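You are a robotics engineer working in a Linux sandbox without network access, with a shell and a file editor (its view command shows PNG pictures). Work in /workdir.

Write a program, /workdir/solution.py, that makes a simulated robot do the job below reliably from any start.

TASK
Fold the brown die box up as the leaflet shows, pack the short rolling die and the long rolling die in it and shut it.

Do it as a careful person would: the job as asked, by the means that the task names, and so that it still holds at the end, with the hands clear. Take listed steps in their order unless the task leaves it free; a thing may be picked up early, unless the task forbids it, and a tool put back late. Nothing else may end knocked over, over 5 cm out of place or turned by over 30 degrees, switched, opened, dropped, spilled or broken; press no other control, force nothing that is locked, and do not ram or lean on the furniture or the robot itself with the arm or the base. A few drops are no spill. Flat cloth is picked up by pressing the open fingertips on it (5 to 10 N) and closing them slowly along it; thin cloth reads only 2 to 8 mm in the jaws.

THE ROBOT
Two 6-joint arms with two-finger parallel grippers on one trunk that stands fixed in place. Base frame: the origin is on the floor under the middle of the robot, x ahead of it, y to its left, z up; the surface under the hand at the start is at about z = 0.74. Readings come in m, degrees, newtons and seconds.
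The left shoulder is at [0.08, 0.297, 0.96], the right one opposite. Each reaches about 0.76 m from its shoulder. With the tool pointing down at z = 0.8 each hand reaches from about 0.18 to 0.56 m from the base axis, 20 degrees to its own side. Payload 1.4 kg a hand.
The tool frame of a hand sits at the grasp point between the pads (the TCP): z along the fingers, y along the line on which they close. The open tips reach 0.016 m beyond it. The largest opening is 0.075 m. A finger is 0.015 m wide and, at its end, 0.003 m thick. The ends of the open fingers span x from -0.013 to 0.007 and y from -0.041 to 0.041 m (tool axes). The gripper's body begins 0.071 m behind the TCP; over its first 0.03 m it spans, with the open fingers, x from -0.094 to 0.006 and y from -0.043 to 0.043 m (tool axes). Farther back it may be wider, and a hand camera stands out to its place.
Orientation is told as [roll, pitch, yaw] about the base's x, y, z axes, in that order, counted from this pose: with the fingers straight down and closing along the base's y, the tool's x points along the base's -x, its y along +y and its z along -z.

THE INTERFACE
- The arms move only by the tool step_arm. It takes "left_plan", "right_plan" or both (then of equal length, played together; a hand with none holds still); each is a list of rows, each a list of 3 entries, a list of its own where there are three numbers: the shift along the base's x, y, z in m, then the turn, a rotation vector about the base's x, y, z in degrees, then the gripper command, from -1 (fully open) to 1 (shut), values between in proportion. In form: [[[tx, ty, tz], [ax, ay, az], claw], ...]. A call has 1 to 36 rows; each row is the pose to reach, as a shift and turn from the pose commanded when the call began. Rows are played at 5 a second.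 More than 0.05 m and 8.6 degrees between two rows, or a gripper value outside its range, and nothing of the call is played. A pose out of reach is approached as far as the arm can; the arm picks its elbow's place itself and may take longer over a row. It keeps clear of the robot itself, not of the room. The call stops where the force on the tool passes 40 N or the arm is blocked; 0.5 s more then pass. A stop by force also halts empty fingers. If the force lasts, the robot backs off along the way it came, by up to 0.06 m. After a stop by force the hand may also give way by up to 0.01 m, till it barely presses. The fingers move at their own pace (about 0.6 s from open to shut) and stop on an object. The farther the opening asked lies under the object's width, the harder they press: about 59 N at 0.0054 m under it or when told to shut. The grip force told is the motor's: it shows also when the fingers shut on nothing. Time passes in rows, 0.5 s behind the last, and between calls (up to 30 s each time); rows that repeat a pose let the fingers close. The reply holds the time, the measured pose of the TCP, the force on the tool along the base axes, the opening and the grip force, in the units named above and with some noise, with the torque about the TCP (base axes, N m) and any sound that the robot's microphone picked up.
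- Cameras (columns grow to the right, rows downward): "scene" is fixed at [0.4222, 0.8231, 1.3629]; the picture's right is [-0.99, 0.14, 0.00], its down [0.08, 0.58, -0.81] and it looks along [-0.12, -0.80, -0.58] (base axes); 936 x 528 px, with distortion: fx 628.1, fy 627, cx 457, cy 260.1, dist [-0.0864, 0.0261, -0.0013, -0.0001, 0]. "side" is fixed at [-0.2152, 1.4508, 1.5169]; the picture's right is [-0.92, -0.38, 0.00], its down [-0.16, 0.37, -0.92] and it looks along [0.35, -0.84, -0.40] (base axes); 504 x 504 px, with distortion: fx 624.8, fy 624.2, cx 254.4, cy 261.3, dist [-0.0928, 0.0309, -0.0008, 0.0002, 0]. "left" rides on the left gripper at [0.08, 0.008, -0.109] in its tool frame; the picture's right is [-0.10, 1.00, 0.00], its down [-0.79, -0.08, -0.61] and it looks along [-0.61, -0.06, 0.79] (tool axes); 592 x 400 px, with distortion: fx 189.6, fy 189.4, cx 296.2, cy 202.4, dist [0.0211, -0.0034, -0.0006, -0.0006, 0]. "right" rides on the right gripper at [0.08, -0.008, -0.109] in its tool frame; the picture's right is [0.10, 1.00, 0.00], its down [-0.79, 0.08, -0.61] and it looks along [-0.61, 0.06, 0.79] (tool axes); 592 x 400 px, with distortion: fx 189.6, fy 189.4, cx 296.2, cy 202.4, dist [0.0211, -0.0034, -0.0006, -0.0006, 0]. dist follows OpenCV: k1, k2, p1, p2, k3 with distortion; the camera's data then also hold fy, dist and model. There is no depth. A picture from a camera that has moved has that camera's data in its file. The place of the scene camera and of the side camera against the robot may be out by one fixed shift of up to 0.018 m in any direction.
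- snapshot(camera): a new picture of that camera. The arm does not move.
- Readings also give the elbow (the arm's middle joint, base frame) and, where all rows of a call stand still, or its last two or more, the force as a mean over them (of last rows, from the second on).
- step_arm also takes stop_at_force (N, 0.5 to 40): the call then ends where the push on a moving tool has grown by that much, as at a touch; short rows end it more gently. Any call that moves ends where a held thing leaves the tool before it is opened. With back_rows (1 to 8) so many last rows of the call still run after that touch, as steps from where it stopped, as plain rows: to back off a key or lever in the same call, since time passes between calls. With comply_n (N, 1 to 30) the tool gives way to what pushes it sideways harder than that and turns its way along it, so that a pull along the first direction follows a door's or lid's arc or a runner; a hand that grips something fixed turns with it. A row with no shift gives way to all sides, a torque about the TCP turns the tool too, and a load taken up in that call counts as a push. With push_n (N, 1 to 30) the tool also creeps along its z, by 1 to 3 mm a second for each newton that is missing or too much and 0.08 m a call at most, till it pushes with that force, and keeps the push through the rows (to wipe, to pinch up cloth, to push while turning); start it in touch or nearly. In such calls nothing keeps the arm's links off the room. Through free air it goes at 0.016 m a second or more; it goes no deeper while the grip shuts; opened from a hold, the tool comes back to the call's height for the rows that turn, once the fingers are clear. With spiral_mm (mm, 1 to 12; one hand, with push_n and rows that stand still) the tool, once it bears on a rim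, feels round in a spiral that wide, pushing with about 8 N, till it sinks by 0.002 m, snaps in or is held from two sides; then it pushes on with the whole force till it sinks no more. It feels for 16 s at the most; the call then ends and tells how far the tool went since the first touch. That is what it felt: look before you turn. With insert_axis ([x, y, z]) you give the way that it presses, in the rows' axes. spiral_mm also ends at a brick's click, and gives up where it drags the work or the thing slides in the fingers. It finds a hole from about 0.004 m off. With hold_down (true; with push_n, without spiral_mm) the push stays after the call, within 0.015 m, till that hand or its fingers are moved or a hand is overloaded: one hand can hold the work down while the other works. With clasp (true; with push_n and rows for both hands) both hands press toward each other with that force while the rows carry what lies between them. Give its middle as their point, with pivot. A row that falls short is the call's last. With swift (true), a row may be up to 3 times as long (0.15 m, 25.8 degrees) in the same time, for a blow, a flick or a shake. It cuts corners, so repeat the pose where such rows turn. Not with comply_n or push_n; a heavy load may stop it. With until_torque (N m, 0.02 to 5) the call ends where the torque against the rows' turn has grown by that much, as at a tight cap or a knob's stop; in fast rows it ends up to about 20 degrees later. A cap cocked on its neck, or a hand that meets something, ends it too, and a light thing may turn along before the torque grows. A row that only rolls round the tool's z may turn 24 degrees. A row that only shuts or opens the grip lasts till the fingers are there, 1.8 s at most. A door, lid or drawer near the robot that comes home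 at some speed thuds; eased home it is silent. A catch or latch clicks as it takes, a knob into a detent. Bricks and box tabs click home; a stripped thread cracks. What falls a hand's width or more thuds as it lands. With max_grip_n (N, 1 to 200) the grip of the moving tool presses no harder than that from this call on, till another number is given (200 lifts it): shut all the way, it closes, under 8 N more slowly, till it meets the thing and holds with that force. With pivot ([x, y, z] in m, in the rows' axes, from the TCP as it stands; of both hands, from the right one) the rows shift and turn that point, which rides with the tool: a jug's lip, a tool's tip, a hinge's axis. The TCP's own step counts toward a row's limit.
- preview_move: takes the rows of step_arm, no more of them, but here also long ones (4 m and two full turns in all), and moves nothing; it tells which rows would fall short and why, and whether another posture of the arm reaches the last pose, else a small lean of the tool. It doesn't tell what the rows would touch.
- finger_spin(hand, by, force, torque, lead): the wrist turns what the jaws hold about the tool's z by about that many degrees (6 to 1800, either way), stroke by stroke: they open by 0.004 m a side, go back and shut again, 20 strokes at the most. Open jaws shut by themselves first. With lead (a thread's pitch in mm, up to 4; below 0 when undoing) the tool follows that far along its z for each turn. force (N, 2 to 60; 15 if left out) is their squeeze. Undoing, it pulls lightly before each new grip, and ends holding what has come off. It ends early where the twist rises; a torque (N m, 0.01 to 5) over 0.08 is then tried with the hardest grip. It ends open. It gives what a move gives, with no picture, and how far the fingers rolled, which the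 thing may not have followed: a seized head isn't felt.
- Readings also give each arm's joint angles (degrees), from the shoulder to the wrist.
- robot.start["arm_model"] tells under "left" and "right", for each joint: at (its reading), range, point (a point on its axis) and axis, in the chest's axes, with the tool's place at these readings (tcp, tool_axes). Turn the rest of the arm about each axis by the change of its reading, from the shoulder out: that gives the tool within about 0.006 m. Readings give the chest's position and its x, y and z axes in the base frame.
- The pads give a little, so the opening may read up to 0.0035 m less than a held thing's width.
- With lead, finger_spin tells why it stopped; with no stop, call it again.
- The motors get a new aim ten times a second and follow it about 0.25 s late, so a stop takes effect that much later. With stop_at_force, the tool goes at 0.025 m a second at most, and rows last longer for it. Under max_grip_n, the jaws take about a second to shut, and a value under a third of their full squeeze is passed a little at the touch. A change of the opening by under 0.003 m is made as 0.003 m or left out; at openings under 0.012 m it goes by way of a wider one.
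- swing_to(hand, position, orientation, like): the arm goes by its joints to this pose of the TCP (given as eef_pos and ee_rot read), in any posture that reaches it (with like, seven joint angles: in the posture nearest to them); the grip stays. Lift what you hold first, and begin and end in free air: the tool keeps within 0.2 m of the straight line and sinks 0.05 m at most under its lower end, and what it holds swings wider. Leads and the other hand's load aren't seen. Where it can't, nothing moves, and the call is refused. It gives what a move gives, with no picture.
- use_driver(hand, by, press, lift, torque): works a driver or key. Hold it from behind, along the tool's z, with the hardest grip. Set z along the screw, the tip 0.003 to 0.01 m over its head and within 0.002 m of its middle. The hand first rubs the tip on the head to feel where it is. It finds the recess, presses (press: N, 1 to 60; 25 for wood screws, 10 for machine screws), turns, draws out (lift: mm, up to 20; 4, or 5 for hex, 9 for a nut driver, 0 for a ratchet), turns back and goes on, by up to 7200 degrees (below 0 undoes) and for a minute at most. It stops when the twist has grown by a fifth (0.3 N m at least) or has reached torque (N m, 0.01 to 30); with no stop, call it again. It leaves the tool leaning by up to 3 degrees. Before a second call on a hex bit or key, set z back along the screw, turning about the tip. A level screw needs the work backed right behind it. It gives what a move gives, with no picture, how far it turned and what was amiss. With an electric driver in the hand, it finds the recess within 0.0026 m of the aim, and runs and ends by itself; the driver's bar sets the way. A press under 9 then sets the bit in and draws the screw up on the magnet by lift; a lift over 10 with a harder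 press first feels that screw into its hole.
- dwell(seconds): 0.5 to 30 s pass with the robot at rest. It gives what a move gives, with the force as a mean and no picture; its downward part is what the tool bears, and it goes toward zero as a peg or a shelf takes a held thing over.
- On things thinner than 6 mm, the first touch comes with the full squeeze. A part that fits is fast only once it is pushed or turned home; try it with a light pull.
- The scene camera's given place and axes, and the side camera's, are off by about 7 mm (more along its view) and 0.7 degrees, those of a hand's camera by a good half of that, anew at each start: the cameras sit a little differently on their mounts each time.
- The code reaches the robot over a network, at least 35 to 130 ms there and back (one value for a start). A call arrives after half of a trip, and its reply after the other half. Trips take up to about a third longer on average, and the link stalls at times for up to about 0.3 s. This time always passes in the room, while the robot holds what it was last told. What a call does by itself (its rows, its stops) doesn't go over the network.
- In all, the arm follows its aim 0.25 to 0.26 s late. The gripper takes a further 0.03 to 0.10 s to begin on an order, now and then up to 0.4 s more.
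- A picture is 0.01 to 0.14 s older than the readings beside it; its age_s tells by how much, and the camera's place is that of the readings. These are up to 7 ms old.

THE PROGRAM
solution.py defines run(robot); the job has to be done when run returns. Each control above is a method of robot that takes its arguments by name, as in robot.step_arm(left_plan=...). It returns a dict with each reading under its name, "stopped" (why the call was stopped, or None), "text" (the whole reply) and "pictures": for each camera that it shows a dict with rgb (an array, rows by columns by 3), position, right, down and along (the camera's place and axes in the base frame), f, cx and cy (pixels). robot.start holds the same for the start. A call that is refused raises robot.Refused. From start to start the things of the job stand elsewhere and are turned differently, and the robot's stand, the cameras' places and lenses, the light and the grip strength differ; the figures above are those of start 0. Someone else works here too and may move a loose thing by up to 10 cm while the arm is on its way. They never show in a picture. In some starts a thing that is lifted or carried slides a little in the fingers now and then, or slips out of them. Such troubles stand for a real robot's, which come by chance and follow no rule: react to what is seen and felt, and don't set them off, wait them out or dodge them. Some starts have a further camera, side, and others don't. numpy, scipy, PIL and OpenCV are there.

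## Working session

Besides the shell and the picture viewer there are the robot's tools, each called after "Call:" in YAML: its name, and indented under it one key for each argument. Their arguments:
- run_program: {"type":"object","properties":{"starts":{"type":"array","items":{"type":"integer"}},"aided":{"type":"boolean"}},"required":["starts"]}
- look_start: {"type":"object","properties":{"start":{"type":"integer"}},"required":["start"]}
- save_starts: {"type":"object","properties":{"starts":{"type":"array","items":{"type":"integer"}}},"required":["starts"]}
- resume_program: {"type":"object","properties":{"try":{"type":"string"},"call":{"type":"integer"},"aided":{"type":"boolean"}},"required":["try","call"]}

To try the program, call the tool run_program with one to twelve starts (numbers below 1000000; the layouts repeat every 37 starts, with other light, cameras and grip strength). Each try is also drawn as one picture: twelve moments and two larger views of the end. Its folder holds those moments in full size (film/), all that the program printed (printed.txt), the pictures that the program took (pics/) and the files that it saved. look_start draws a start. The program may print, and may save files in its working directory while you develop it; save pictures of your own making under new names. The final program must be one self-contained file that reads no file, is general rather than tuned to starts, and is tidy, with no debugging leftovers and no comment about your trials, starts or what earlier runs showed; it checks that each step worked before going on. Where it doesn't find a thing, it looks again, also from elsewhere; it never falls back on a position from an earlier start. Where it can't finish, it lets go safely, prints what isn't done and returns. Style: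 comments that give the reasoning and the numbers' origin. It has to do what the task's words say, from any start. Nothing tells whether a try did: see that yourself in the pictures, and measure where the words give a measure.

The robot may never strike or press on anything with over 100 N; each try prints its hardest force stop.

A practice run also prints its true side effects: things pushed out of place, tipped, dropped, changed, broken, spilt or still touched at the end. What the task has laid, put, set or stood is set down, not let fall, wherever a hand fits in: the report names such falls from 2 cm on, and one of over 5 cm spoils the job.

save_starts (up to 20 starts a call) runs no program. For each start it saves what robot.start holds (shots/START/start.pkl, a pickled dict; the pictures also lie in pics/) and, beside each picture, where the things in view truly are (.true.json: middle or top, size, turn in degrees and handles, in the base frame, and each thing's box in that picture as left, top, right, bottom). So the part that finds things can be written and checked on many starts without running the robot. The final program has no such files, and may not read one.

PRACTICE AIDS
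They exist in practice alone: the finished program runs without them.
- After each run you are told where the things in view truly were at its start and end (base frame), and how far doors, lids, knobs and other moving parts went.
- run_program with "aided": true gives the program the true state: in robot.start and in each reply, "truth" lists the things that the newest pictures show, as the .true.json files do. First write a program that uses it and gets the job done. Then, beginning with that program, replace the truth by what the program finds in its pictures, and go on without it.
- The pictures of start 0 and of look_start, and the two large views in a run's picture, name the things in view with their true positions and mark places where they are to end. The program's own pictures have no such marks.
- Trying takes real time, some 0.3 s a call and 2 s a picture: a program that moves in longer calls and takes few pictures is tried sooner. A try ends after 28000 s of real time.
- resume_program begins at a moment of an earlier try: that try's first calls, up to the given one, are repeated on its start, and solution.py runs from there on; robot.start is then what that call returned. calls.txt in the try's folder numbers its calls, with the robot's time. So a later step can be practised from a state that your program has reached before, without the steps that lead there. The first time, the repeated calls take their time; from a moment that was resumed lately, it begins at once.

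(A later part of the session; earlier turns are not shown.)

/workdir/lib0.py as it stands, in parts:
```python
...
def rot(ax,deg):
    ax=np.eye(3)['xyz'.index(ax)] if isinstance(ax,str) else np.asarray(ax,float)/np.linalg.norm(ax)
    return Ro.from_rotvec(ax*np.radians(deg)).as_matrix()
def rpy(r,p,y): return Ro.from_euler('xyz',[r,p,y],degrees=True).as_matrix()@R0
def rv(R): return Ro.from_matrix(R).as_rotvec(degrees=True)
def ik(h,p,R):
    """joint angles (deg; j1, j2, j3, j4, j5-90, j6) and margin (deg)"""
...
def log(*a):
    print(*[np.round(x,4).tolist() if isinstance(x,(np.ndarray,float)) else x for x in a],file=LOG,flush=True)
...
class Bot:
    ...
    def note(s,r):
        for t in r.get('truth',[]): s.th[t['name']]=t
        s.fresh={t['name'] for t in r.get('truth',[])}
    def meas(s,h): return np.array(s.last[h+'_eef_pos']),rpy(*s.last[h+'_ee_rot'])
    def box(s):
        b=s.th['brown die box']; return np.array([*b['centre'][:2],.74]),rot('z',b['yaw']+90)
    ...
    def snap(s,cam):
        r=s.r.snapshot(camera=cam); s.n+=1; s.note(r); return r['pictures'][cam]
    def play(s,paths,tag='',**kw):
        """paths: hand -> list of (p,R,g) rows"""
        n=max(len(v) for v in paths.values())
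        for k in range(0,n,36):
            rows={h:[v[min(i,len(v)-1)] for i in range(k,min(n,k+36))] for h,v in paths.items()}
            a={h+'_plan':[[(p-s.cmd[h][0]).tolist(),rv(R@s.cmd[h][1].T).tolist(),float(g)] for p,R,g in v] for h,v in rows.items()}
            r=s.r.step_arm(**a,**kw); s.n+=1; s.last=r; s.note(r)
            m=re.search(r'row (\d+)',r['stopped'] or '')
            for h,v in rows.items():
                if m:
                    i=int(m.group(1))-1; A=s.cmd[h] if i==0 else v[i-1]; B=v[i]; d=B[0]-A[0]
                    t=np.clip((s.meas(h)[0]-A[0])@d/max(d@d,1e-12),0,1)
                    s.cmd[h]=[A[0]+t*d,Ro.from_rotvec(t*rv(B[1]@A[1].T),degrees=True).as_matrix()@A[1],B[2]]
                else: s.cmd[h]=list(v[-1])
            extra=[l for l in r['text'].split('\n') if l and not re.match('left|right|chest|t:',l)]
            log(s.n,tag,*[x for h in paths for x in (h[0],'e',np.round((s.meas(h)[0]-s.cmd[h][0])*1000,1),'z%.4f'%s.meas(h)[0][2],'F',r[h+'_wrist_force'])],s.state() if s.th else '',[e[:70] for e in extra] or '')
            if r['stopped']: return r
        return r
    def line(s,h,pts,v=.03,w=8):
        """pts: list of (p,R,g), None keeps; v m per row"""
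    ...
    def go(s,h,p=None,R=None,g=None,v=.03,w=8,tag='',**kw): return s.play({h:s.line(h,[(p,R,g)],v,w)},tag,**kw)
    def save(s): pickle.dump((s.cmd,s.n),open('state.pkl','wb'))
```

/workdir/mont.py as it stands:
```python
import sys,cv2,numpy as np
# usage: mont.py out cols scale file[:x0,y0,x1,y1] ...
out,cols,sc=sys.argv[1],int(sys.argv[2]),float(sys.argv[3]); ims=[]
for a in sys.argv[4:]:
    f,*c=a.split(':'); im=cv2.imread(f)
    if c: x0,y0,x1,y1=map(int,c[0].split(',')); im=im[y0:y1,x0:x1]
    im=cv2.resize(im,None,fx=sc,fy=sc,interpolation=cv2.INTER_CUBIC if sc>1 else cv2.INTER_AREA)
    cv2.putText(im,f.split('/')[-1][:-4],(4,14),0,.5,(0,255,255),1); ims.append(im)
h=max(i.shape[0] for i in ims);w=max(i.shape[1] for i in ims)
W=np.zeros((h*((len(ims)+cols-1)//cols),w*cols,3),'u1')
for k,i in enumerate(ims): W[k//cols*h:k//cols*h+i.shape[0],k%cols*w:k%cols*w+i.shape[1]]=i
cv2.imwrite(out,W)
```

View /workdir/v/m.png

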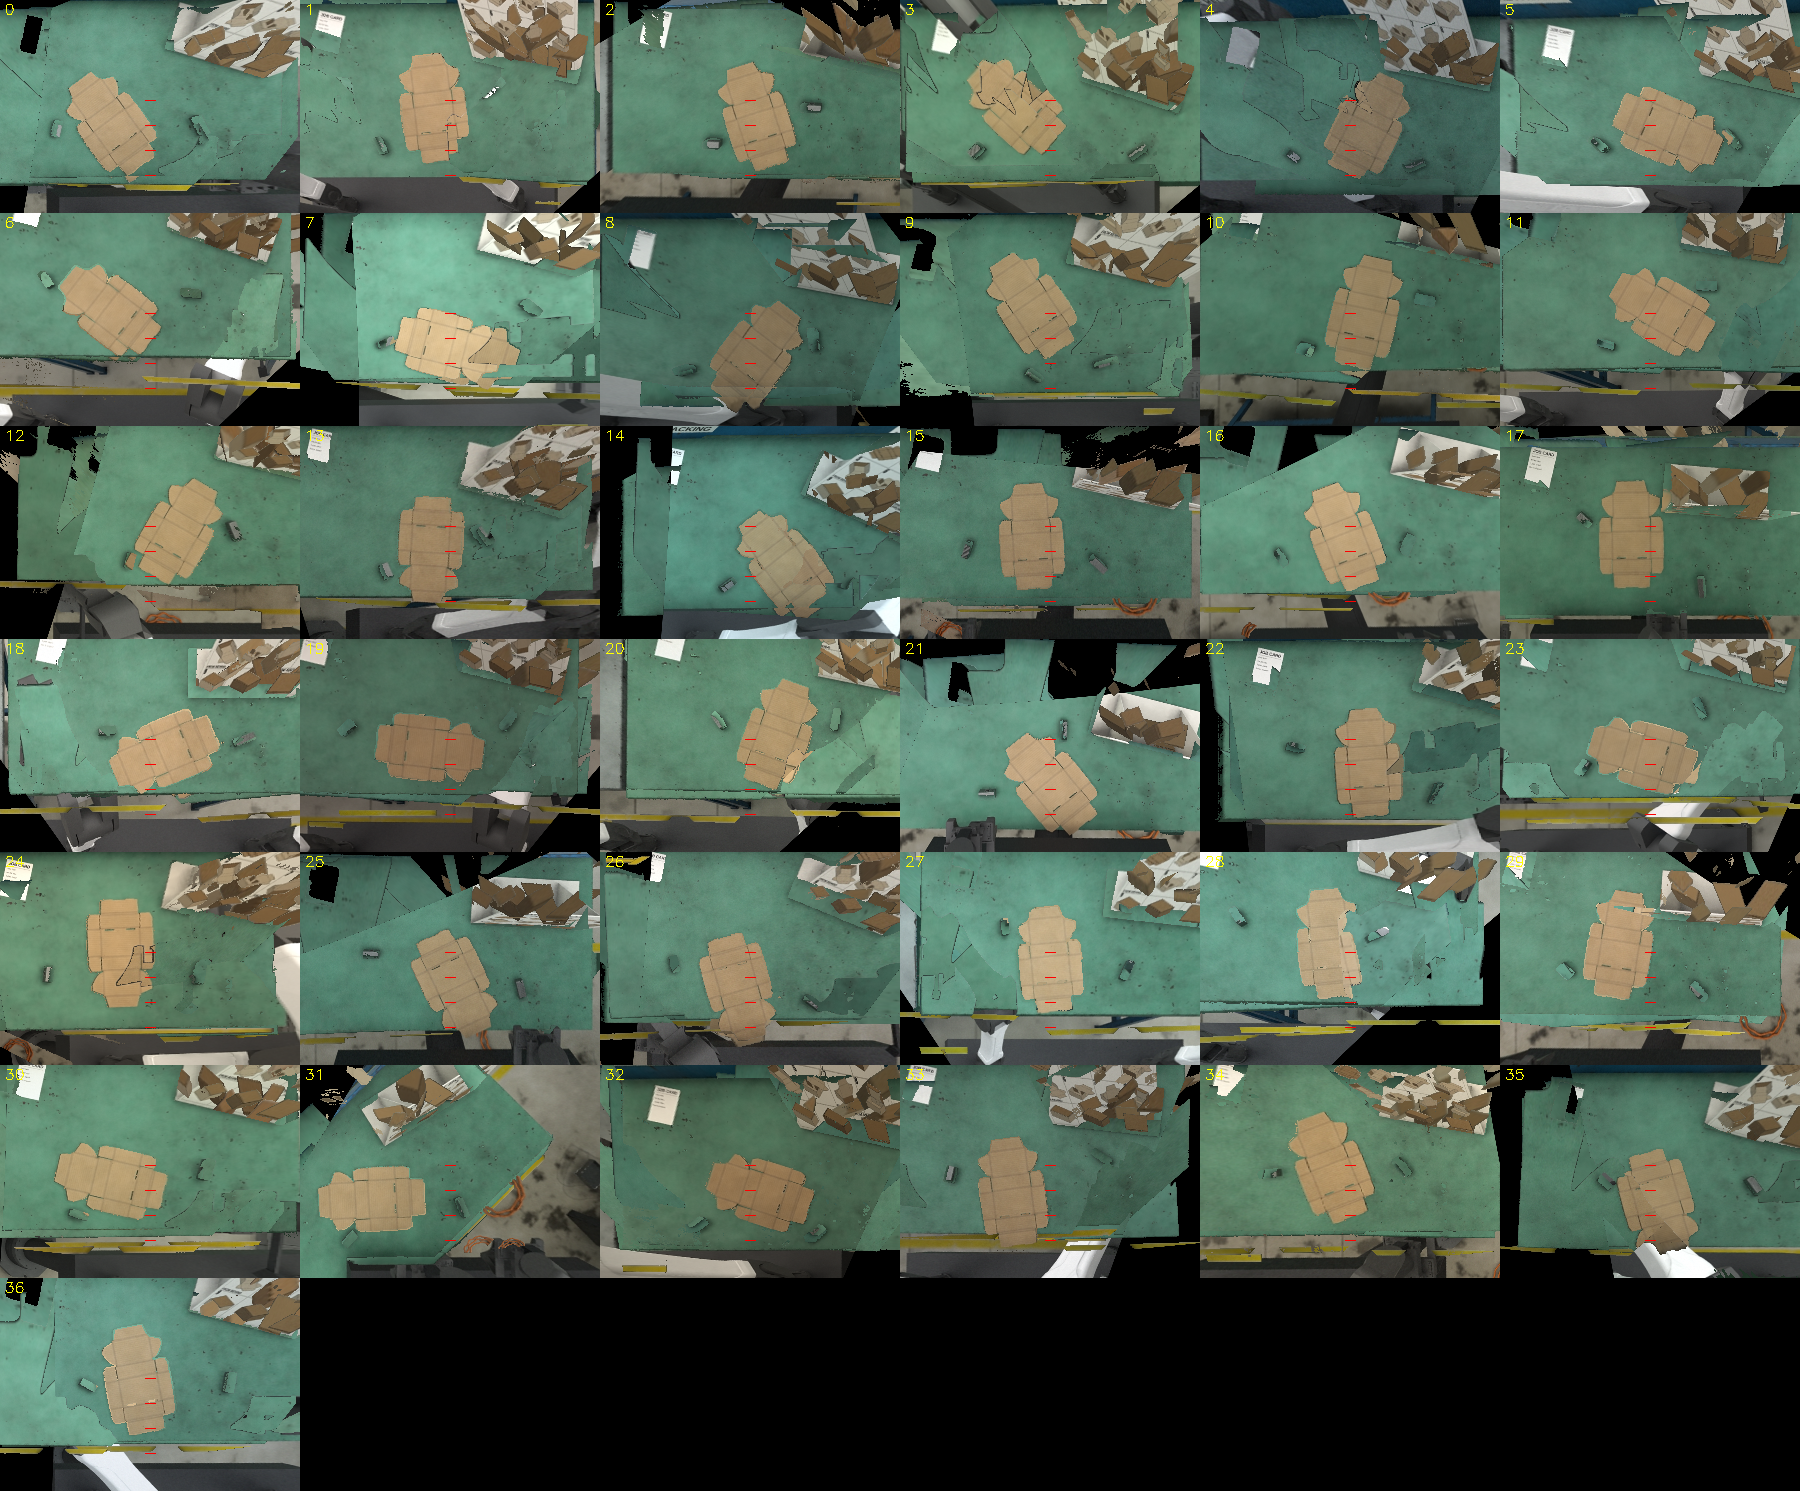

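```bash
cd /workdir
cat > e1.py <<'E'
def run(robot):
    b=Bot(robot)
    b.play({'left':b.line('left',[([.30,.12,.93],None,-1),([.30,-.02,.82],rpy(-80,0,0),-1)]),'right':b.line('right',[([.30,-.15,.97],rpy(0,0,0),-1)])})
    b.go('right',[.32,-.03,.93],rot('z',45)@rpy(0,20,0))
    for roll,g in ((0,-1),(0,1),(90,1),(90,-1),(180,-1),(180,1)):
        R=rpy(-80,0,0)@rot('z',roll)
        b.go('left',[.30,-.02,.82] if roll!=90 else [.3,-.02,.86],R,g); b.go('left',g=g); b.go('left',g=g)
        b.snap('right'); b.snap('scene'); log(b.last['left_eef_pos'],b.last['left_ee_rot'],b.last['left_joint angles'],ik('left',*b.meas('left'))[0])
E
cat lib0.py e1.py > solution.py; python3 -c "
from lib0 import *
for roll in (0,90,180): print(ik('left',[.30,-.02,.82],rpy(-80,0,0)@rot('z',roll)), rpy(-80,0,0)@rot('z',roll)[:,0])
print(ik('right',[.32,-.03,.93],rot('z',45)@rpy(0,20,0)))
"
```

```text
(array([-28.81489365,  51.34834275, 135.93094168, -77.18486004,
       -59.64039903, -72.48063228]), np.float64(10.815139962407414)) [-1.  0.  0.]
(array([-34.32444567,  39.28132997, 146.99818356, -78.91484743,
       -54.420713  ,  14.26926226]), np.float64(9.085152568650244)) [-2.22044605e-16  1.73648178e-01 -9.84807753e-01]
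(array([ -38.55743224,   53.94700598,  152.17615665, -100.32731604,
        -50.36319978,  102.29025399]), np.float64(-12.327316036412782)) [ 1.00000000e+00  2.12657685e-17 -1.20604166e-16]
(array([ 45.85649018,  61.62941501,  29.46099871, 108.90752884,
         0.29292726,   0.80484452]), np.float64(-20.907528835435244))
```

```bash
cd /workdir; cat > e1.py <<'E'
def run(robot):
    b=Bot(robot); c=robot.start['pictures']['scene']
    z=-c['right']; al=c['along']; dn=c['down']
    P=c['position']+.30*al+.07*z
    b.go('left',[.35,.5,1.05],rpy(0,-45,20))
    for x,gs in ((dn,(-1,1)),(al,(1,-1))):
        R=np.stack([x,np.cross(z,x),z],1)
        for g in gs:
            b.go('left',P,R,g); b.go('left',g=g); b.go('left',g=g)
            b.snap('scene'); log(b.last['left_eef_pos'],b.last['left_ee_rot'],b.last['left_joint angles'],ik('left',*b.meas('left'))[0])
E
cat lib0.py e1.py > solution.py; python3 -c "
from lib0 import *
c=pickle.load(open('shots/0/start.pkl','rb'))['pictures']['scene']
z=-c['right']; al=c['along']; dn=c['down']
P=c['position']+.30*al+.07*z
for x in (dn,al,-al): print(ik('left',P,np.stack([x,np.cross(z,x),z],1)))
"
```

```text
(array([ 49.8490116 ,   1.68137134, 102.20038467, -13.88175601,
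       -58.11119326,  35.74949428]), np.float64(29.888806742605475))
(array([ 54.41706934,  13.4070284 ,  91.1391718 , -14.5462002 ,
       -62.679251  , -54.25325205]), np.float64(25.320749003459))
(array([ 48.972166  ,   1.52512513, 116.45942499, -27.98455012,
       -57.23434766, 125.74674795]), np.float64(-7.746747948190958))
```

Call:
run_program:
  starts: [0]

```text
start 0: the program ran to its end; ended at 16 s after 17 calls; force stops 0; side effects: none; picture: runs/004_start0/film.png
truly, at the start (base frame, m): brown die box middle [0.365, 0.113, 0.741], turned -54.0 degrees; short rolling die middle [0.38, 0.362, 0.748], turned 167.0 degrees; brown die box inside top [0.366, 0.114, 0.743], turned -54.0 degrees; long rolling die middle [0.387, -0.211, 0.748], turned 27.0 degrees; brown die box inner wall middle [0.249, 0.029, 0.741], turned to -0.0 degrees (shut 90.0, open 0.0); brown die box right front ear middle [0.358, -0.019, 0.741], turned to -0.0 degrees (shut 90.0, open 0.0); brown die box wall top middle [0.273, 0.047, 0.741], turned to -0.0 degrees (shut 90.0, open 0.0); brown die box left side middle [0.305, 0.197, 0.741], turned to -0.0 degrees (shut 90.0, open 0.0); brown die box left back ear middle [0.372, 0.245, 0.741], turned to 0.0 degrees (shut 90.0, open 0.0); brown die box front wall middle [0.297, 0.064, 0.741], turned to -0.0 degrees (shut 90.0, open 0.0); brown die box left front ear middle [0.238, 0.148, 0.741], turned to -0.0 degrees (shut 90.0, open 0.0); brown die box left lid wing middle [0.445, 0.283, 0.741], turned to 0.0 degrees (shut 90.0, open 0.0); brown die box right side middle [0.425, 0.029, 0.741], turned to -0.0 degrees (shut 90.0, open 0.0); brown die box back wall middle [0.432, 0.162, 0.741], turned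 to -0.0 degrees (shut 90.0, open 0.0); brown die box lid middle [0.496, 0.207, 0.741], turned to -0.0 degrees (shut 90.0, open 0.0); brown die box right back ear middle [0.492, 0.078, 0.741], turned to 0.0 degrees (shut 90.0, open 0.0)
truly, at the end (base frame, m): brown die box middle [0.365, 0.113, 0.741], turned -54.0 degrees; short rolling die middle [0.38, 0.362, 0.748], turned 167.0 degrees; brown die box inside top [0.366, 0.114, 0.743], turned -54.0 degrees; long rolling die middle [0.387, -0.211, 0.748], turned 27.0 degrees; brown die box inner wall middle [0.249, 0.029, 0.741], turned to -0.0 degrees (shut 90.0, open 0.0); brown die box right front ear middle [0.358, -0.019, 0.741], turned to -0.0 degrees (shut 90.0, open 0.0); brown die box wall top middle [0.273, 0.047, 0.741], turned to -0.0 degrees (shut 90.0, open 0.0); brown die box front wall middle [0.297, 0.064, 0.741], turned to -0.0 degrees (shut 90.0, open 0.0); brown die box right side middle [0.425, 0.029, 0.741], turned to -0.0 degrees (shut 90.0, open 0.0); brown die box left front ear middle [0.238, 0.148, 0.741], turned to -0.0 degrees (shut 90.0, open 0.0); brown die box left side middle [0.305, 0.197, 0.741], turned to -0.0 degrees (shut 90.0, open 0.0); brown die box right back ear middle [0.492, 0.078, 0.741], turned to 0.0 degrees (shut 90.0, open 0.0); brown die box back wall middle [0.432, 0.162, 0.741], turned to -0.0 degrees (shut 90.0, open 0.0); brown die box left back ear middle [0.372, 0.245, 0.741], turned to 0.0 degrees (shut 90.0, open 0.0); brown die box right lid wing middle [0.551, 0.135, 0.741], turned to 0.0 degrees (shut 90.0, open 0.0); brown die box lid middle [0.496, 0.207, 0.741], turned to -0.0 degrees (shut 90.0, open 0.0)
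truly, parts that move: brown die box inner wall turns from 90 (shut) to 0 (open) degrees: -0 at the start, -0 to -0 on the way, -0 at the end; brown die box right front ear turns from 90 (shut) to 0 (open) degrees: -0 at the start, -0 to -0 on the way, -0 at the end; brown die box wall top turns from 90 (shut) to 0 (open) degrees: -0 at the start, -0 to -0 on the way, -0 at the end; brown die box left side turns from 90 (shut) to 0 (open) degrees: -0 at the start, -0 to -0 on the way, -0 at the end; brown die box left back ear turns from 90 (shut) to 0 (open) degrees: 0 at the start, 0 to 0 on the way, 0 at the end; brown die box front wall turns from 90 (shut) to 0 (open) degrees: -0 at the start, -0 to -0 on the way, -0 at the end; brown die box left front ear turns from 90 (shut) to 0 (open) degrees: -0 at the start, -0 to -0 on the way, -0 at the end; brown die box left lid wing turns from 90 (shut) to 0 (open) degrees: 0 at the start, 0 to 0 on the way, 0 at the end
```

```bash
cd /workdir; cat > cam.py <<'E'
import json,numpy as np,cv2
def load(f):
    p={k:(np.array(v) if isinstance(v,list) else v) for k,v in json.load(open(f+'.json')).items()}; p['rgb']=cv2.imread(f+'.png')[...,::-1].copy(); return p
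def proj(p,P):
    P=np.asarray(P)-p['position']; d=P@p['along']; x=P@p['right']/d; y=P@p['down']/d
    r2=x*x+y*y;k1,k2,p1,p2,_=p['dist'];g=1+k1*r2+k2*r2*r2
    return np.stack([(x*g+2*p1*x*y+p2*(r2+2*x*x))*p['f']+p['cx'],(y*g+p1*(r2+2*y*y)+2*p2*x*y)*p['fy']+p['cy']],-1)
E
cat runs/004_start0/log.txt | grep -v ' e ' ; ls runs/004_start0/pics | grep png | tr '\n' ' '; python3 - <<'E'
from cam import *
from lib0 import *
import glob,ast,re
L=[l for l in open('runs/004_start0/log.txt') if l.startswith('[')]
ims=[]
for l,f in zip(L,sorted(glob.glob('runs/004_start0/pics/*scene.png'))[1:]):
    v=[ast.literal_eval(x) for x in re.findall(r'\[.*?\]',l)]; p=load(f[:-4]); R=rpy(*v[1]); k=0 if len(ims)<2 else 1
    S=3; zz,aa=np.meshgrid(np.arange(-250*S,40*S)/S/1000,np.arange(-110*S,110*S)/S/1000)
    X=proj(p,np.array(v[0])+zz[...,None]*R[:,2]+aa[...,None]*R[:,k]).astype('f4')
    im=cv2.remap(p['rgb'][...,::-1].copy(),X[...,0],X[...,1],cv2.INTER_CUBIC); im=(255*(im/255.)**.6).astype('u1')
    for z in range(-240,40,20):
        for a in range(-100,110,20): cv2.circle(im,((z+250)*S,(a+110)*S),3 if z==a==0 else 1,(0,0,255),-1)
    ims.append(im)
cv2.imwrite('v/m.png',np.vstack([np.hstack(ims[:2]),np.hstack(ims[2:])]))
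E
```

```text
[0.4558, 0.569, 1.1827] [88.8, -54.9, -96.8] [-49.4, 1.0, 0.0, 103.2, -12.9, 32.8, -36.2] [49.4346, 0.9758, 103.1511, -12.8528, -57.21, 36.1652]
[0.4565, 0.5696, 1.185] [89.3, -54.5, -97.6] [-49.5, 1.3, 0.0, 102.6, -13.1, 32.3, -36.2] [49.5372, 1.2876, 102.6882, -13.215, -57.7048, 36.1411]
[0.4568, 0.5703, 1.1891] [-90.2, -36.1, 82.2] [-54.2, 12.8, 0.0, 91.6, -14.8, 27.9, 54.1] [54.1955, 12.8656, 91.6356, -14.8468, -62.1129, -54.2052]
[0.4565, 0.57, 1.189] [-90.2, -36.0, 82.0] [-54.2, 12.9, 0.0, 91.6, -14.8, 27.7, 54.2] [54.2308, 12.9088, 91.6203, -14.8777, -62.3479, -54.3087]
000_left.png 000_right.png 000_scene.png 000_side.png 006_scene.png 010_scene.png 014_scene.png 018_scene.png 
```

View /workdir/v/m.png

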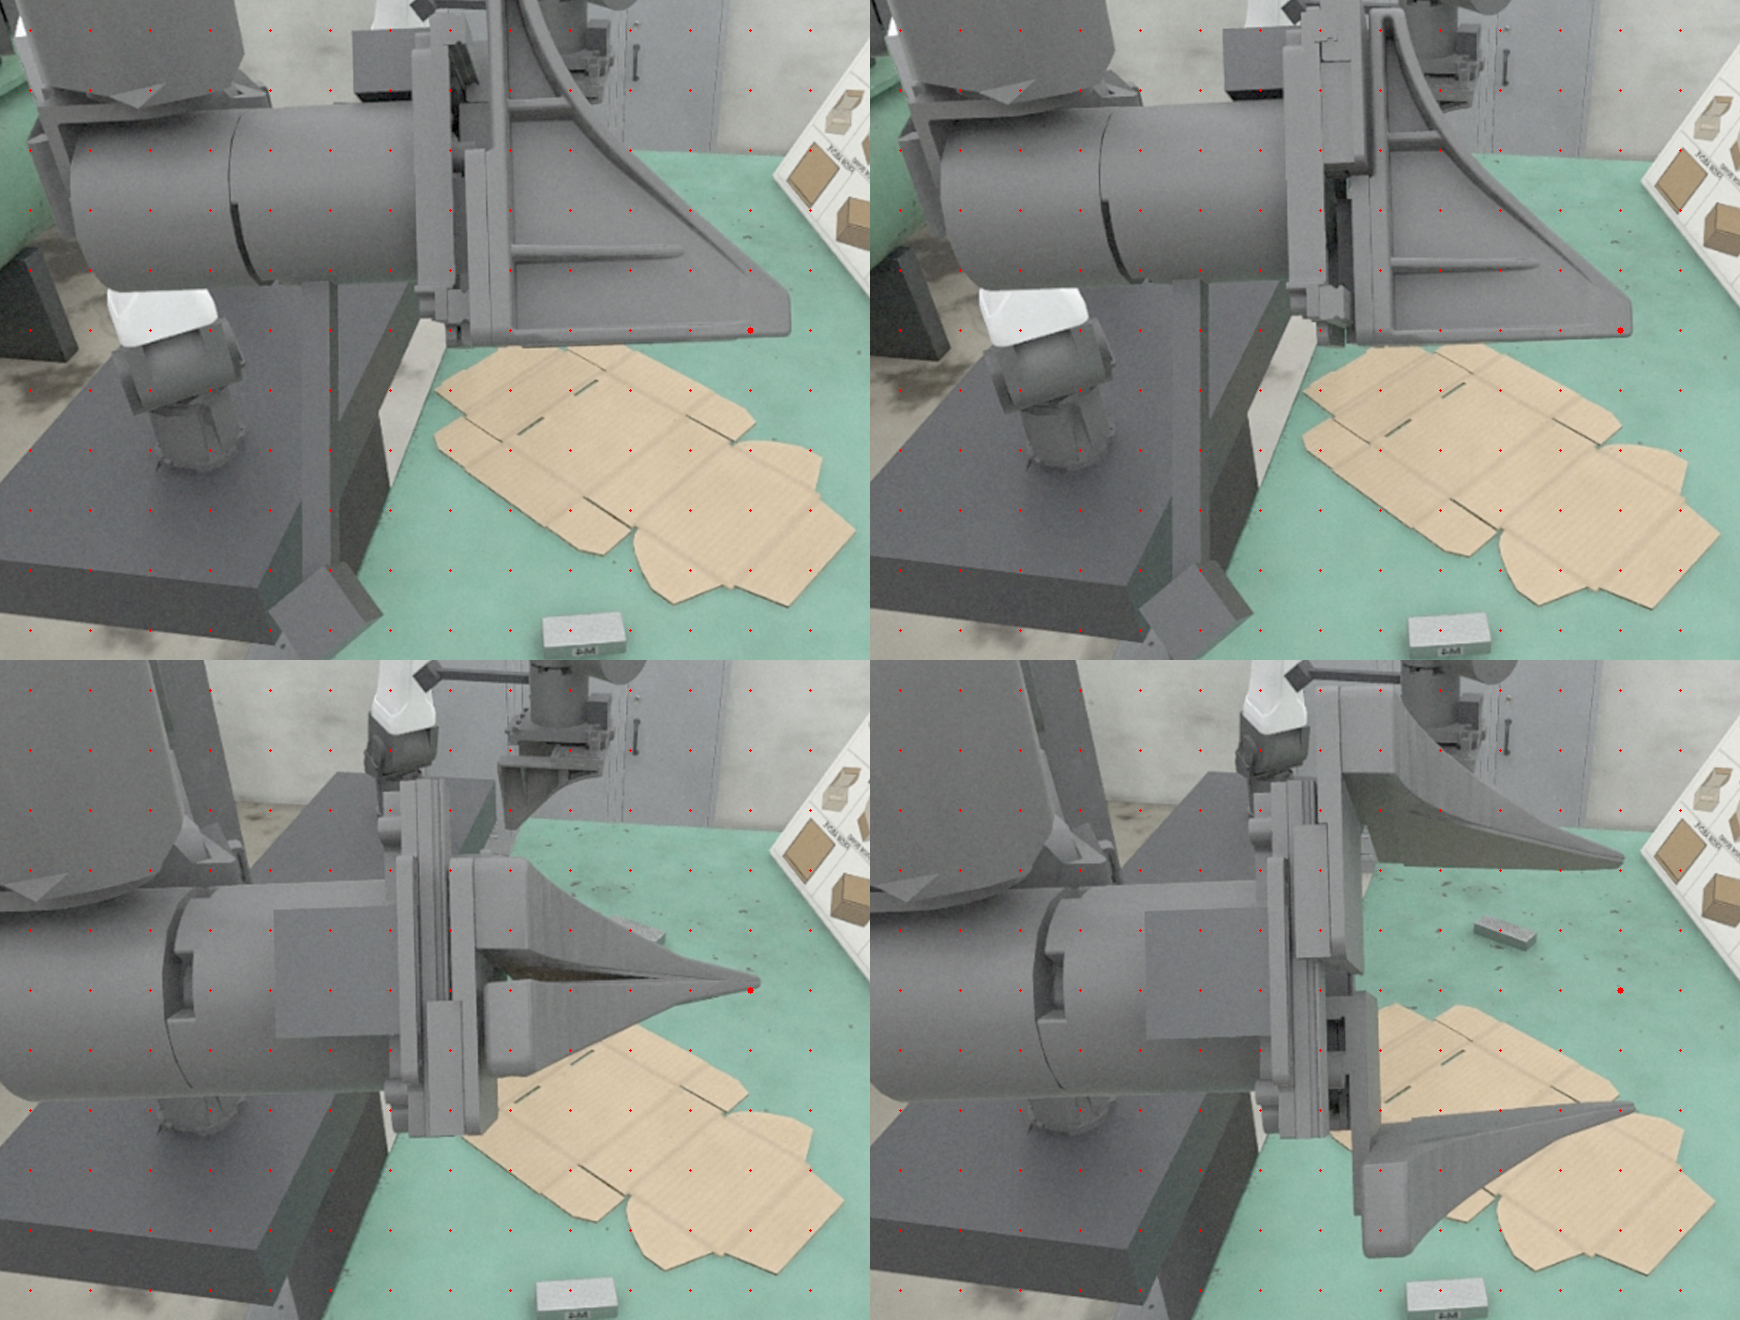

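```bash
cd /workdir
cat > e1.py <<'E'
def run(robot):
    b=Bot(robot); c,B=b.box()
    W=lambda u,v,w: c+B@np.array([u,v,w])/1000
    Rr=B@rpy(20,0,0); Rl=B@rpy(-35,0,0)
    tipl=np.array([-.003,.039,.016])
    def L(u,v,w,R=Rl): return W(u,v,w)-R@tipl
    b.play({'right':b.line('right',[(W(0,-45,60),Rr,1)]),'left':b.line('left',[(L(0,150,50),Rl,-1)])})
    b.snap('left'); b.snap('right')
    b.go('right',W(0,-45,5),v=.01,stop_at_force=8,tag='hold')
    b.go('right',b.cmd['right'][0]-[0,0,.006],tag='press')
    b.go('left',L(0,142,-10),v=.01,stop_at_force=5,tag='table')
    b.snap('left')
    p=b.meas('left')[0]; dz=p[2]-L(0,142,0)[2]; log('dz',dz)
    D=np.array([0,0,dz])
    for v in (136,132,128,124):
        b.go('left',L(0,v,-1)+D,v=.003,tag='v%d'%v)
    b.snap('left')
    for a in (5,10,20,30,45,60,75,90):
        r=48; b.go('left',L(0,76.5+r*np.cos(np.radians(a)),r*np.sin(np.radians(a)))+D,v=.004,tag='a%d'%a)
        if a in(10,45,90): b.snap('left'); b.snap('scene')
    b.save()
E
cat lib0.py e1.py > solution.py
```

```text
(no output)
```

Call:
run_program:
  starts: [22]
  aided: true

```text
start 22: the program ran to its end; ended at 25 s after 26 calls; force stops 0; side effects: die box is still touched; picture: runs/005_start22/film.png
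truly, at the start (base frame, m): brown die box middle [0.362, -0.063, 0.741], turned -86.0 degrees; short rolling die middle [0.464, 0.232, 0.748], turned -105.0 degrees; brown die box inside top [0.364, -0.063, 0.743], turned -86.0 degrees; long rolling die middle [0.285, -0.327, 0.748], turned -23.0 degrees; brown die box left side middle [0.355, 0.04, 0.741], turned to -0.0 degrees (shut 90.0, open 0.0); brown die box left front ear middle [0.272, 0.033, 0.741], turned to -0.0 degrees (shut 90.0, open 0.0); brown die box left back ear middle [0.437, 0.046, 0.741], turned to 0.0 degrees (shut 90.0, open 0.0); brown die box front wall middle [0.279, -0.07, 0.741], turned to -0.0 degrees (shut 90.0, open 0.0); brown die box right front ear middle [0.288, -0.172, 0.741], turned to -0.0 degrees (shut 90.0, open 0.0); brown die box right side middle [0.37, -0.166, 0.741], turned to -0.0 degrees (shut 90.0, open 0.0); brown die box wall top middle [0.25, -0.072, 0.741], turned to -0.0 degrees (shut 90.0, open 0.0); brown die box back wall middle [0.446, -0.057, 0.741], turned to -0.0 degrees (shut 90.0, open 0.0); brown die box left lid wing middle [0.519, 0.039, 0.741], turned to 0.0 degrees (shut 90.0, open 0.0); brown die box inner wall middle [0.22, -0.074, 0.741], turned to -0.0 degrees (shut 90.0, open 0.0); brown die box right back ear middle [0.453, -0.16, 0.741], turned to 0.0 degrees (shut 90.0, open 0.0); brown die box lid middle [0.523, -0.051, 0.741], turned to -0.0 degrees (shut 90.0, open 0.0)
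truly, at the end (base frame, m): brown die box middle [0.362, -0.063, 0.741], turned -86.0 degrees; short rolling die middle [0.464, 0.232, 0.748], turned -105.0 degrees; brown die box inside top [0.364, -0.063, 0.743], turned -86.0 degrees; long rolling die middle [0.285, -0.327, 0.748], turned -23.0 degrees; brown die box right side middle [0.37, -0.166, 0.742], turned to 0.0 degrees (shut 90.0, open 0.0); brown die box right back ear middle [0.453, -0.16, 0.742], turned to 0.0 degrees (shut 90.0, open 0.0); brown die box back wall middle [0.446, -0.057, 0.741], turned to 0.0 degrees (shut 90.0, open 0.0); brown die box right front ear middle [0.288, -0.172, 0.742], turned to -0.0 degrees (shut 90.0, open 0.0); brown die box front wall middle [0.279, -0.069, 0.741], turned to -0.0 degrees (shut 90.0, open 0.0); brown die box left side middle [0.355, 0.04, 0.741], turned to 0.0 degrees (shut 90.0, open 0.0); brown die box wall top middle [0.25, -0.072, 0.742], turned to -0.0 degrees (shut 90.0, open 0.0); brown die box left back ear middle [0.437, 0.046, 0.742], turned to 0.0 degrees (shut 90.0, open 0.0); brown die box left front ear middle [0.272, 0.033, 0.742], turned to 0.0 degrees (shut 90.0, open 0.0); brown die box inner wall middle [0.22, -0.074, 0.742], turned to -0.0 degrees (shut 90.0, open 0.0); brown die box right lid wing middle [0.533, -0.141, 0.741], turned to 0.0 degrees (shut 90.0, open 0.0); brown die box lid middle [0.523, -0.051, 0.741], turned to -0.0 degrees (shut 90.0, open 0.0)
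truly, parts that move: brown die box left side turns from 90 (shut) to 0 (open) degrees: -0 at the start, -0 to -0 on the way, 0 at the end; brown die box left front ear turns from 90 (shut) to 0 (open) degrees: -0 at the start, -0 to -0 on the way, 0 at the end; brown die box left back ear turns from 90 (shut) to 0 (open) degrees: 0 at the start, 0 to 0 on the way, 0 at the end; brown die box front wall turns from 90 (shut) to 0 (open) degrees: -0 at the start, -0 to -0 on the way, -0 at the end; brown die box right front ear turns from 90 (shut) to 0 (open) degrees: -0 at the start, -0 to -0 on the way, -0 at the end; brown die box right side turns from 90 (shut) to 0 (open) degrees: -0 at the start, -0 to -0 on the way, 0 at the end; brown die box wall top turns from 90 (shut) to 0 (open) degrees: -0 at the start, -0 to -0 on the way, -0 at the end; brown die box back wall turns from 90 (shut) to 0 (open) degrees: -0 at the start, -0 to -0 on the way, 0 at the end
```

```bash
cd /workdir; R=$(ls -d runs/* | tail -1); cat $R/log.txt; python3 mont.py v/m.png 3 1 $(ls $R/pics/*left.png | tail -n +2) $(ls $R/pics/*scene.png | tail -n +2| sed 's/$/:200,120,792,520/')
```

```text
1  r e [0.1, -2.3, 5.7] z0.8057 F [-3.7, -2.0, 2.5] l e [4.1, -2.6, 6.0] z0.8315 F [-1.1, -0.8, 2.1]  box [0.362, -0.063, 0.741] y-86.0 t0 
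4 hold r e [3.3, -1.1, 3.9] z0.7581 F [-0.6, 0.1, 1.9]  box [0.362, -0.063, 0.741] y-86.0 t0 ['stopped in row 6 (right hand): the force on the tool changed by as muc']
5 press r e [3.4, -1.1, 9.2] z0.7574 F [1.3, 0.1, 3.5]  box [0.362, -0.063, 0.741] y-86.0 t0 
6 table l e [5.8, -1.9, 12.8] z0.7868 F [1.1, -0.3, -0.5]  box [0.362, -0.063, 0.741] y-86.0 t0 ['stopped in row 7 (left hand): the force on the tool changed by as much']
dz 0.0113
8 v136 l e [2.6, 0.3, 8.5] z0.7943 F [-0.9, 0.5, -3.1]  box [0.362, -0.063, 0.741] y-86.0 t0 
9 v132 l e [3.7, -1.0, 11.4] z0.7972 F [-0.8, 1.6, -1.9]  box [0.362, -0.063, 0.741] y-86.0 t0 
10 v128 l e [2.0, -0.1, 11.9] z0.7977 F [-1.5, 1.6, -0.6]  box [0.362, -0.063, 0.741] y-86.0 t0 
11 v124 l e [3.5, -1.4, 14.3] z0.8001 F [-1.5, 1.6, -1.0]  box [0.362, -0.063, 0.741] y-86.0 t0 
13 a5 l e [3.5, -0.7, 10.4] z0.8014 F [2.2, -0.6, -4.6]  box [0.362, -0.063, 0.741] y-86.0 t0 
14 a10 l e [1.8, -1.5, 8.1] z0.8032 F [0.4, 0.3, -2.4]  box [0.362, -0.063, 0.741] y-86.0 t0 
17 a20 l e [2.3, -0.4, 7.3] z0.8105 F [0.3, 1.2, -3.1]  box [0.362, -0.063, 0.741] y-86.0 t0 
18 a30 l e [3.7, -0.1, 7.6] z0.8184 F [2.8, 0.6, -4.2]  box [0.362, -0.063, 0.741] y-86.0 t0 
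19 a45 l e [2.7, 0.7, 7.4] z0.8281 F [-1.0, 1.9, -1.7]  box [0.362, -0.063, 0.741] y-86.0 t0 
22 a60 l e [4.8, -0.3, 8.7] z0.8371 F [-0.5, 1.3, -2.4]  box [0.362, -0.063, 0.741] y-86.0 t0 
23 a75 l e [5.2, 0.0, 11.3] z0.8445 F [-1.3, 1.5, -2.3]  box [0.362, -0.063, 0.741] y-86.0 t0 
24 a90 l e [6.1, -1.0, 17.3] z0.8521 F [-3.6, 2.5, -0.3]  box [0.362, -0.063, 0.741] y-86.0 t0 
```

View /workdir/v/m.png

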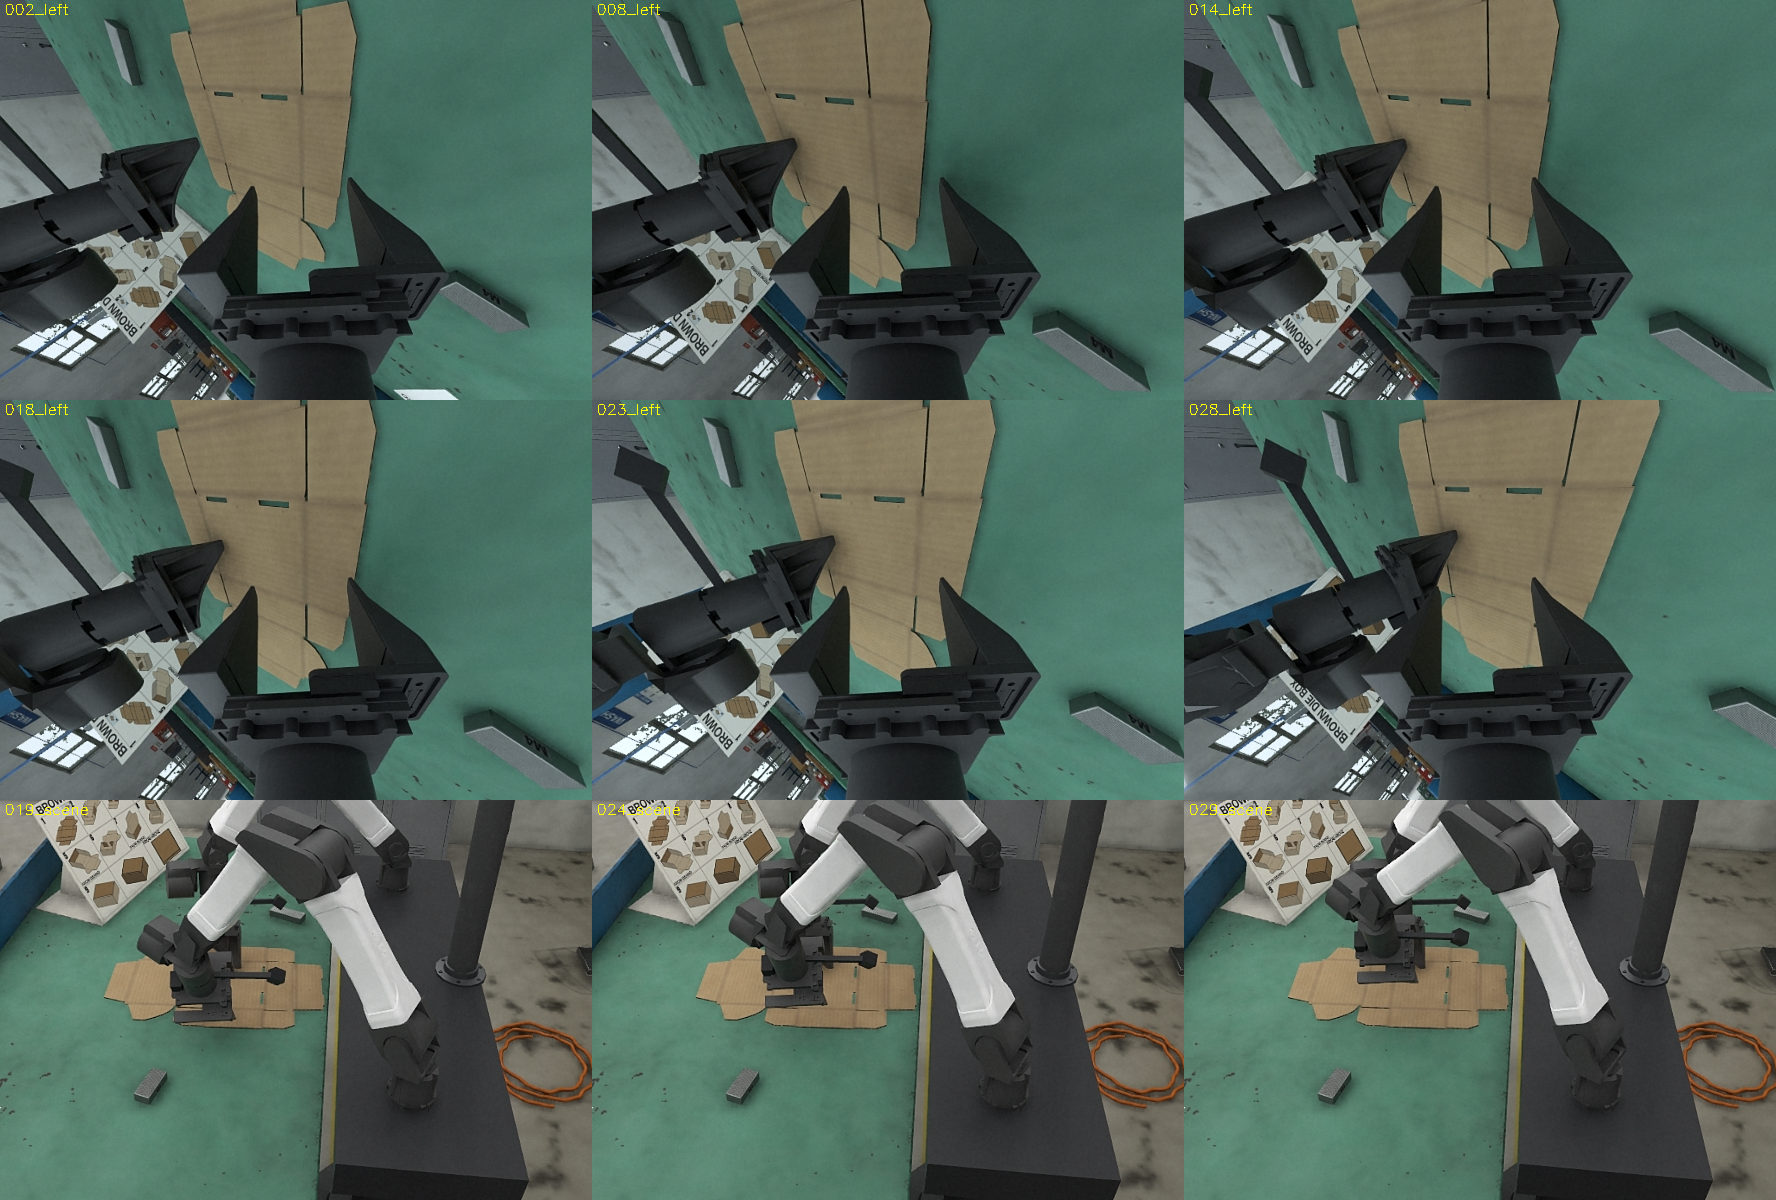

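```bash
cd /workdir; python3 - <<'E'
s=open('lib0.py').read()
s=s.replace("            extra=[l","            s.rec.append(dict(n=s.n,tag=tag,cmd={h:list(v) for h,v in s.cmd.items()},rows=rows,r={k:v for k,v in r.items() if k not in('pictures','text')})); pickle.dump(s.rec,open('rec.pkl','wb'))\n            extra=[l")
s=s.replace("s.n=0;","s.n=0; s.rec=[];")
s=s.replace("r=s.r.snapshot(camera=cam); s.n+=1; s.note(r); return","r=s.r.snapshot(camera=cam); s.n+=1; s.note(r); s.rec.append(dict(n=s.n,tag='snap',cam=cam,pic=r['pictures'][cam],truth=r.get('truth'),r={k:v for k,v in s.last.items() if k not in('pictures','text')},cmd={h:list(v) for h,v in s.cmd.items()})); pickle.dump(s.rec,open('rec.pkl','wb')); return")
s+='''
def fk(h,q):
    a,j2,j3,j4,j5,j6=q; A=rot('z',a); p=np.array([.06,.3*SG[h],.96])+A@[.02,0,0]
    A=A@rot('y',j2); p=p+A@[0,0,.264]; A=A@rot('y',j3-90); p=p+A@[.245,0,.06]; A=A@rot('y',j4); p=p+A@[.074,0,0]
    A=A@rot('z',j5)@rot('x',j6); R=A@np.array([[0,0,1.],[0,1,0],[-1,0,0]])
    return p+R@[.044,0,.1663],R
def qmeas(h,r):
    j=r[h+'_joint angles']; s=SG[h]
    return np.array([-s*j[0],j[1],j[3],j[4],s*(j[5]-90),-s*j[6]])
'''
open('lib0.py','w').write(s)
E
cat > e1.py <<'E'
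def run(robot):
    b=Bot(robot); rng=np.random.default_rng(0)
    q0={'left':ik('left',[.38,.13,.85],rpy(-20,0,0))[0],'right':ik('right',[.38,-.2,.85],rpy(20,0,0))[0]}
    b.play({h:b.line(h,[(*fk(h,q0[h]),1)]) for h in SG})
    def goq(d,n,hold=0):
        q={h:ik(h,*b.cmd[h][:2])[0] for h in SG}
        b.play({h:[(*fk(h,q[h]+(q0[h]+d-q[h])*min(i,n)/n),1) for i in range(1,n+1+hold)] for h in SG})
    one=np.array([1,1,-1,1,1,1.])
    for x in (0,0,.3,.6,.9,1.2,1.5,1.8,2.1,2.4,3,4,4,3.7,3.4,3.1,2.8,2.5,2.2,1.9,1.6,1.3,1,0,0): goq(x*one,1)
    b.snap('left'); b.snap('right')
    for n in (2,5,15):
        for x in (5,0): goq(x*one,n); goq(x*one,1)
    for k in range(14):
        d=rng.uniform(-1,1,6)*[8,6,6,15,25,40]; goq(d,12,1); b.snap('left'); b.snap('right')
E
cat lib0.py e1.py > solution.py; python3 -c "
from lib0 import *
for h in SG:
  q=ik(h,[.38,.1,.85],rpy(-20,10,5))[0]; print(fk(h,q)[0],rv(fk(h,q)[1]@rpy(-20,10,5).T))
"
```

```text
[0.3800358  0.09998725 0.84998716] [2.85577926e-15 1.32592150e-15 1.12030653e-14]Traceback (most recent call last):
  File "<string>", line 4, in <module>
    q=ik(h,[.38,.1,.85],rpy(-20,10,5))[0]; print(fk(h,q)[0],rv(fk(h,q)[1]@rpy(-20,10,5).T))
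                                                 ~~^^^^^
  File "/workdir/lib0.py", line 78, in fk
    a,j2,j3,j4,j5,j6=q; A=rot('z',a); p=np.array([.06,.3*SG[h],.96])+A@[.02,0,0]
    ^^^^^^^^^^^^^^^^
TypeError: cannot unpack non-iterable NoneType object
```

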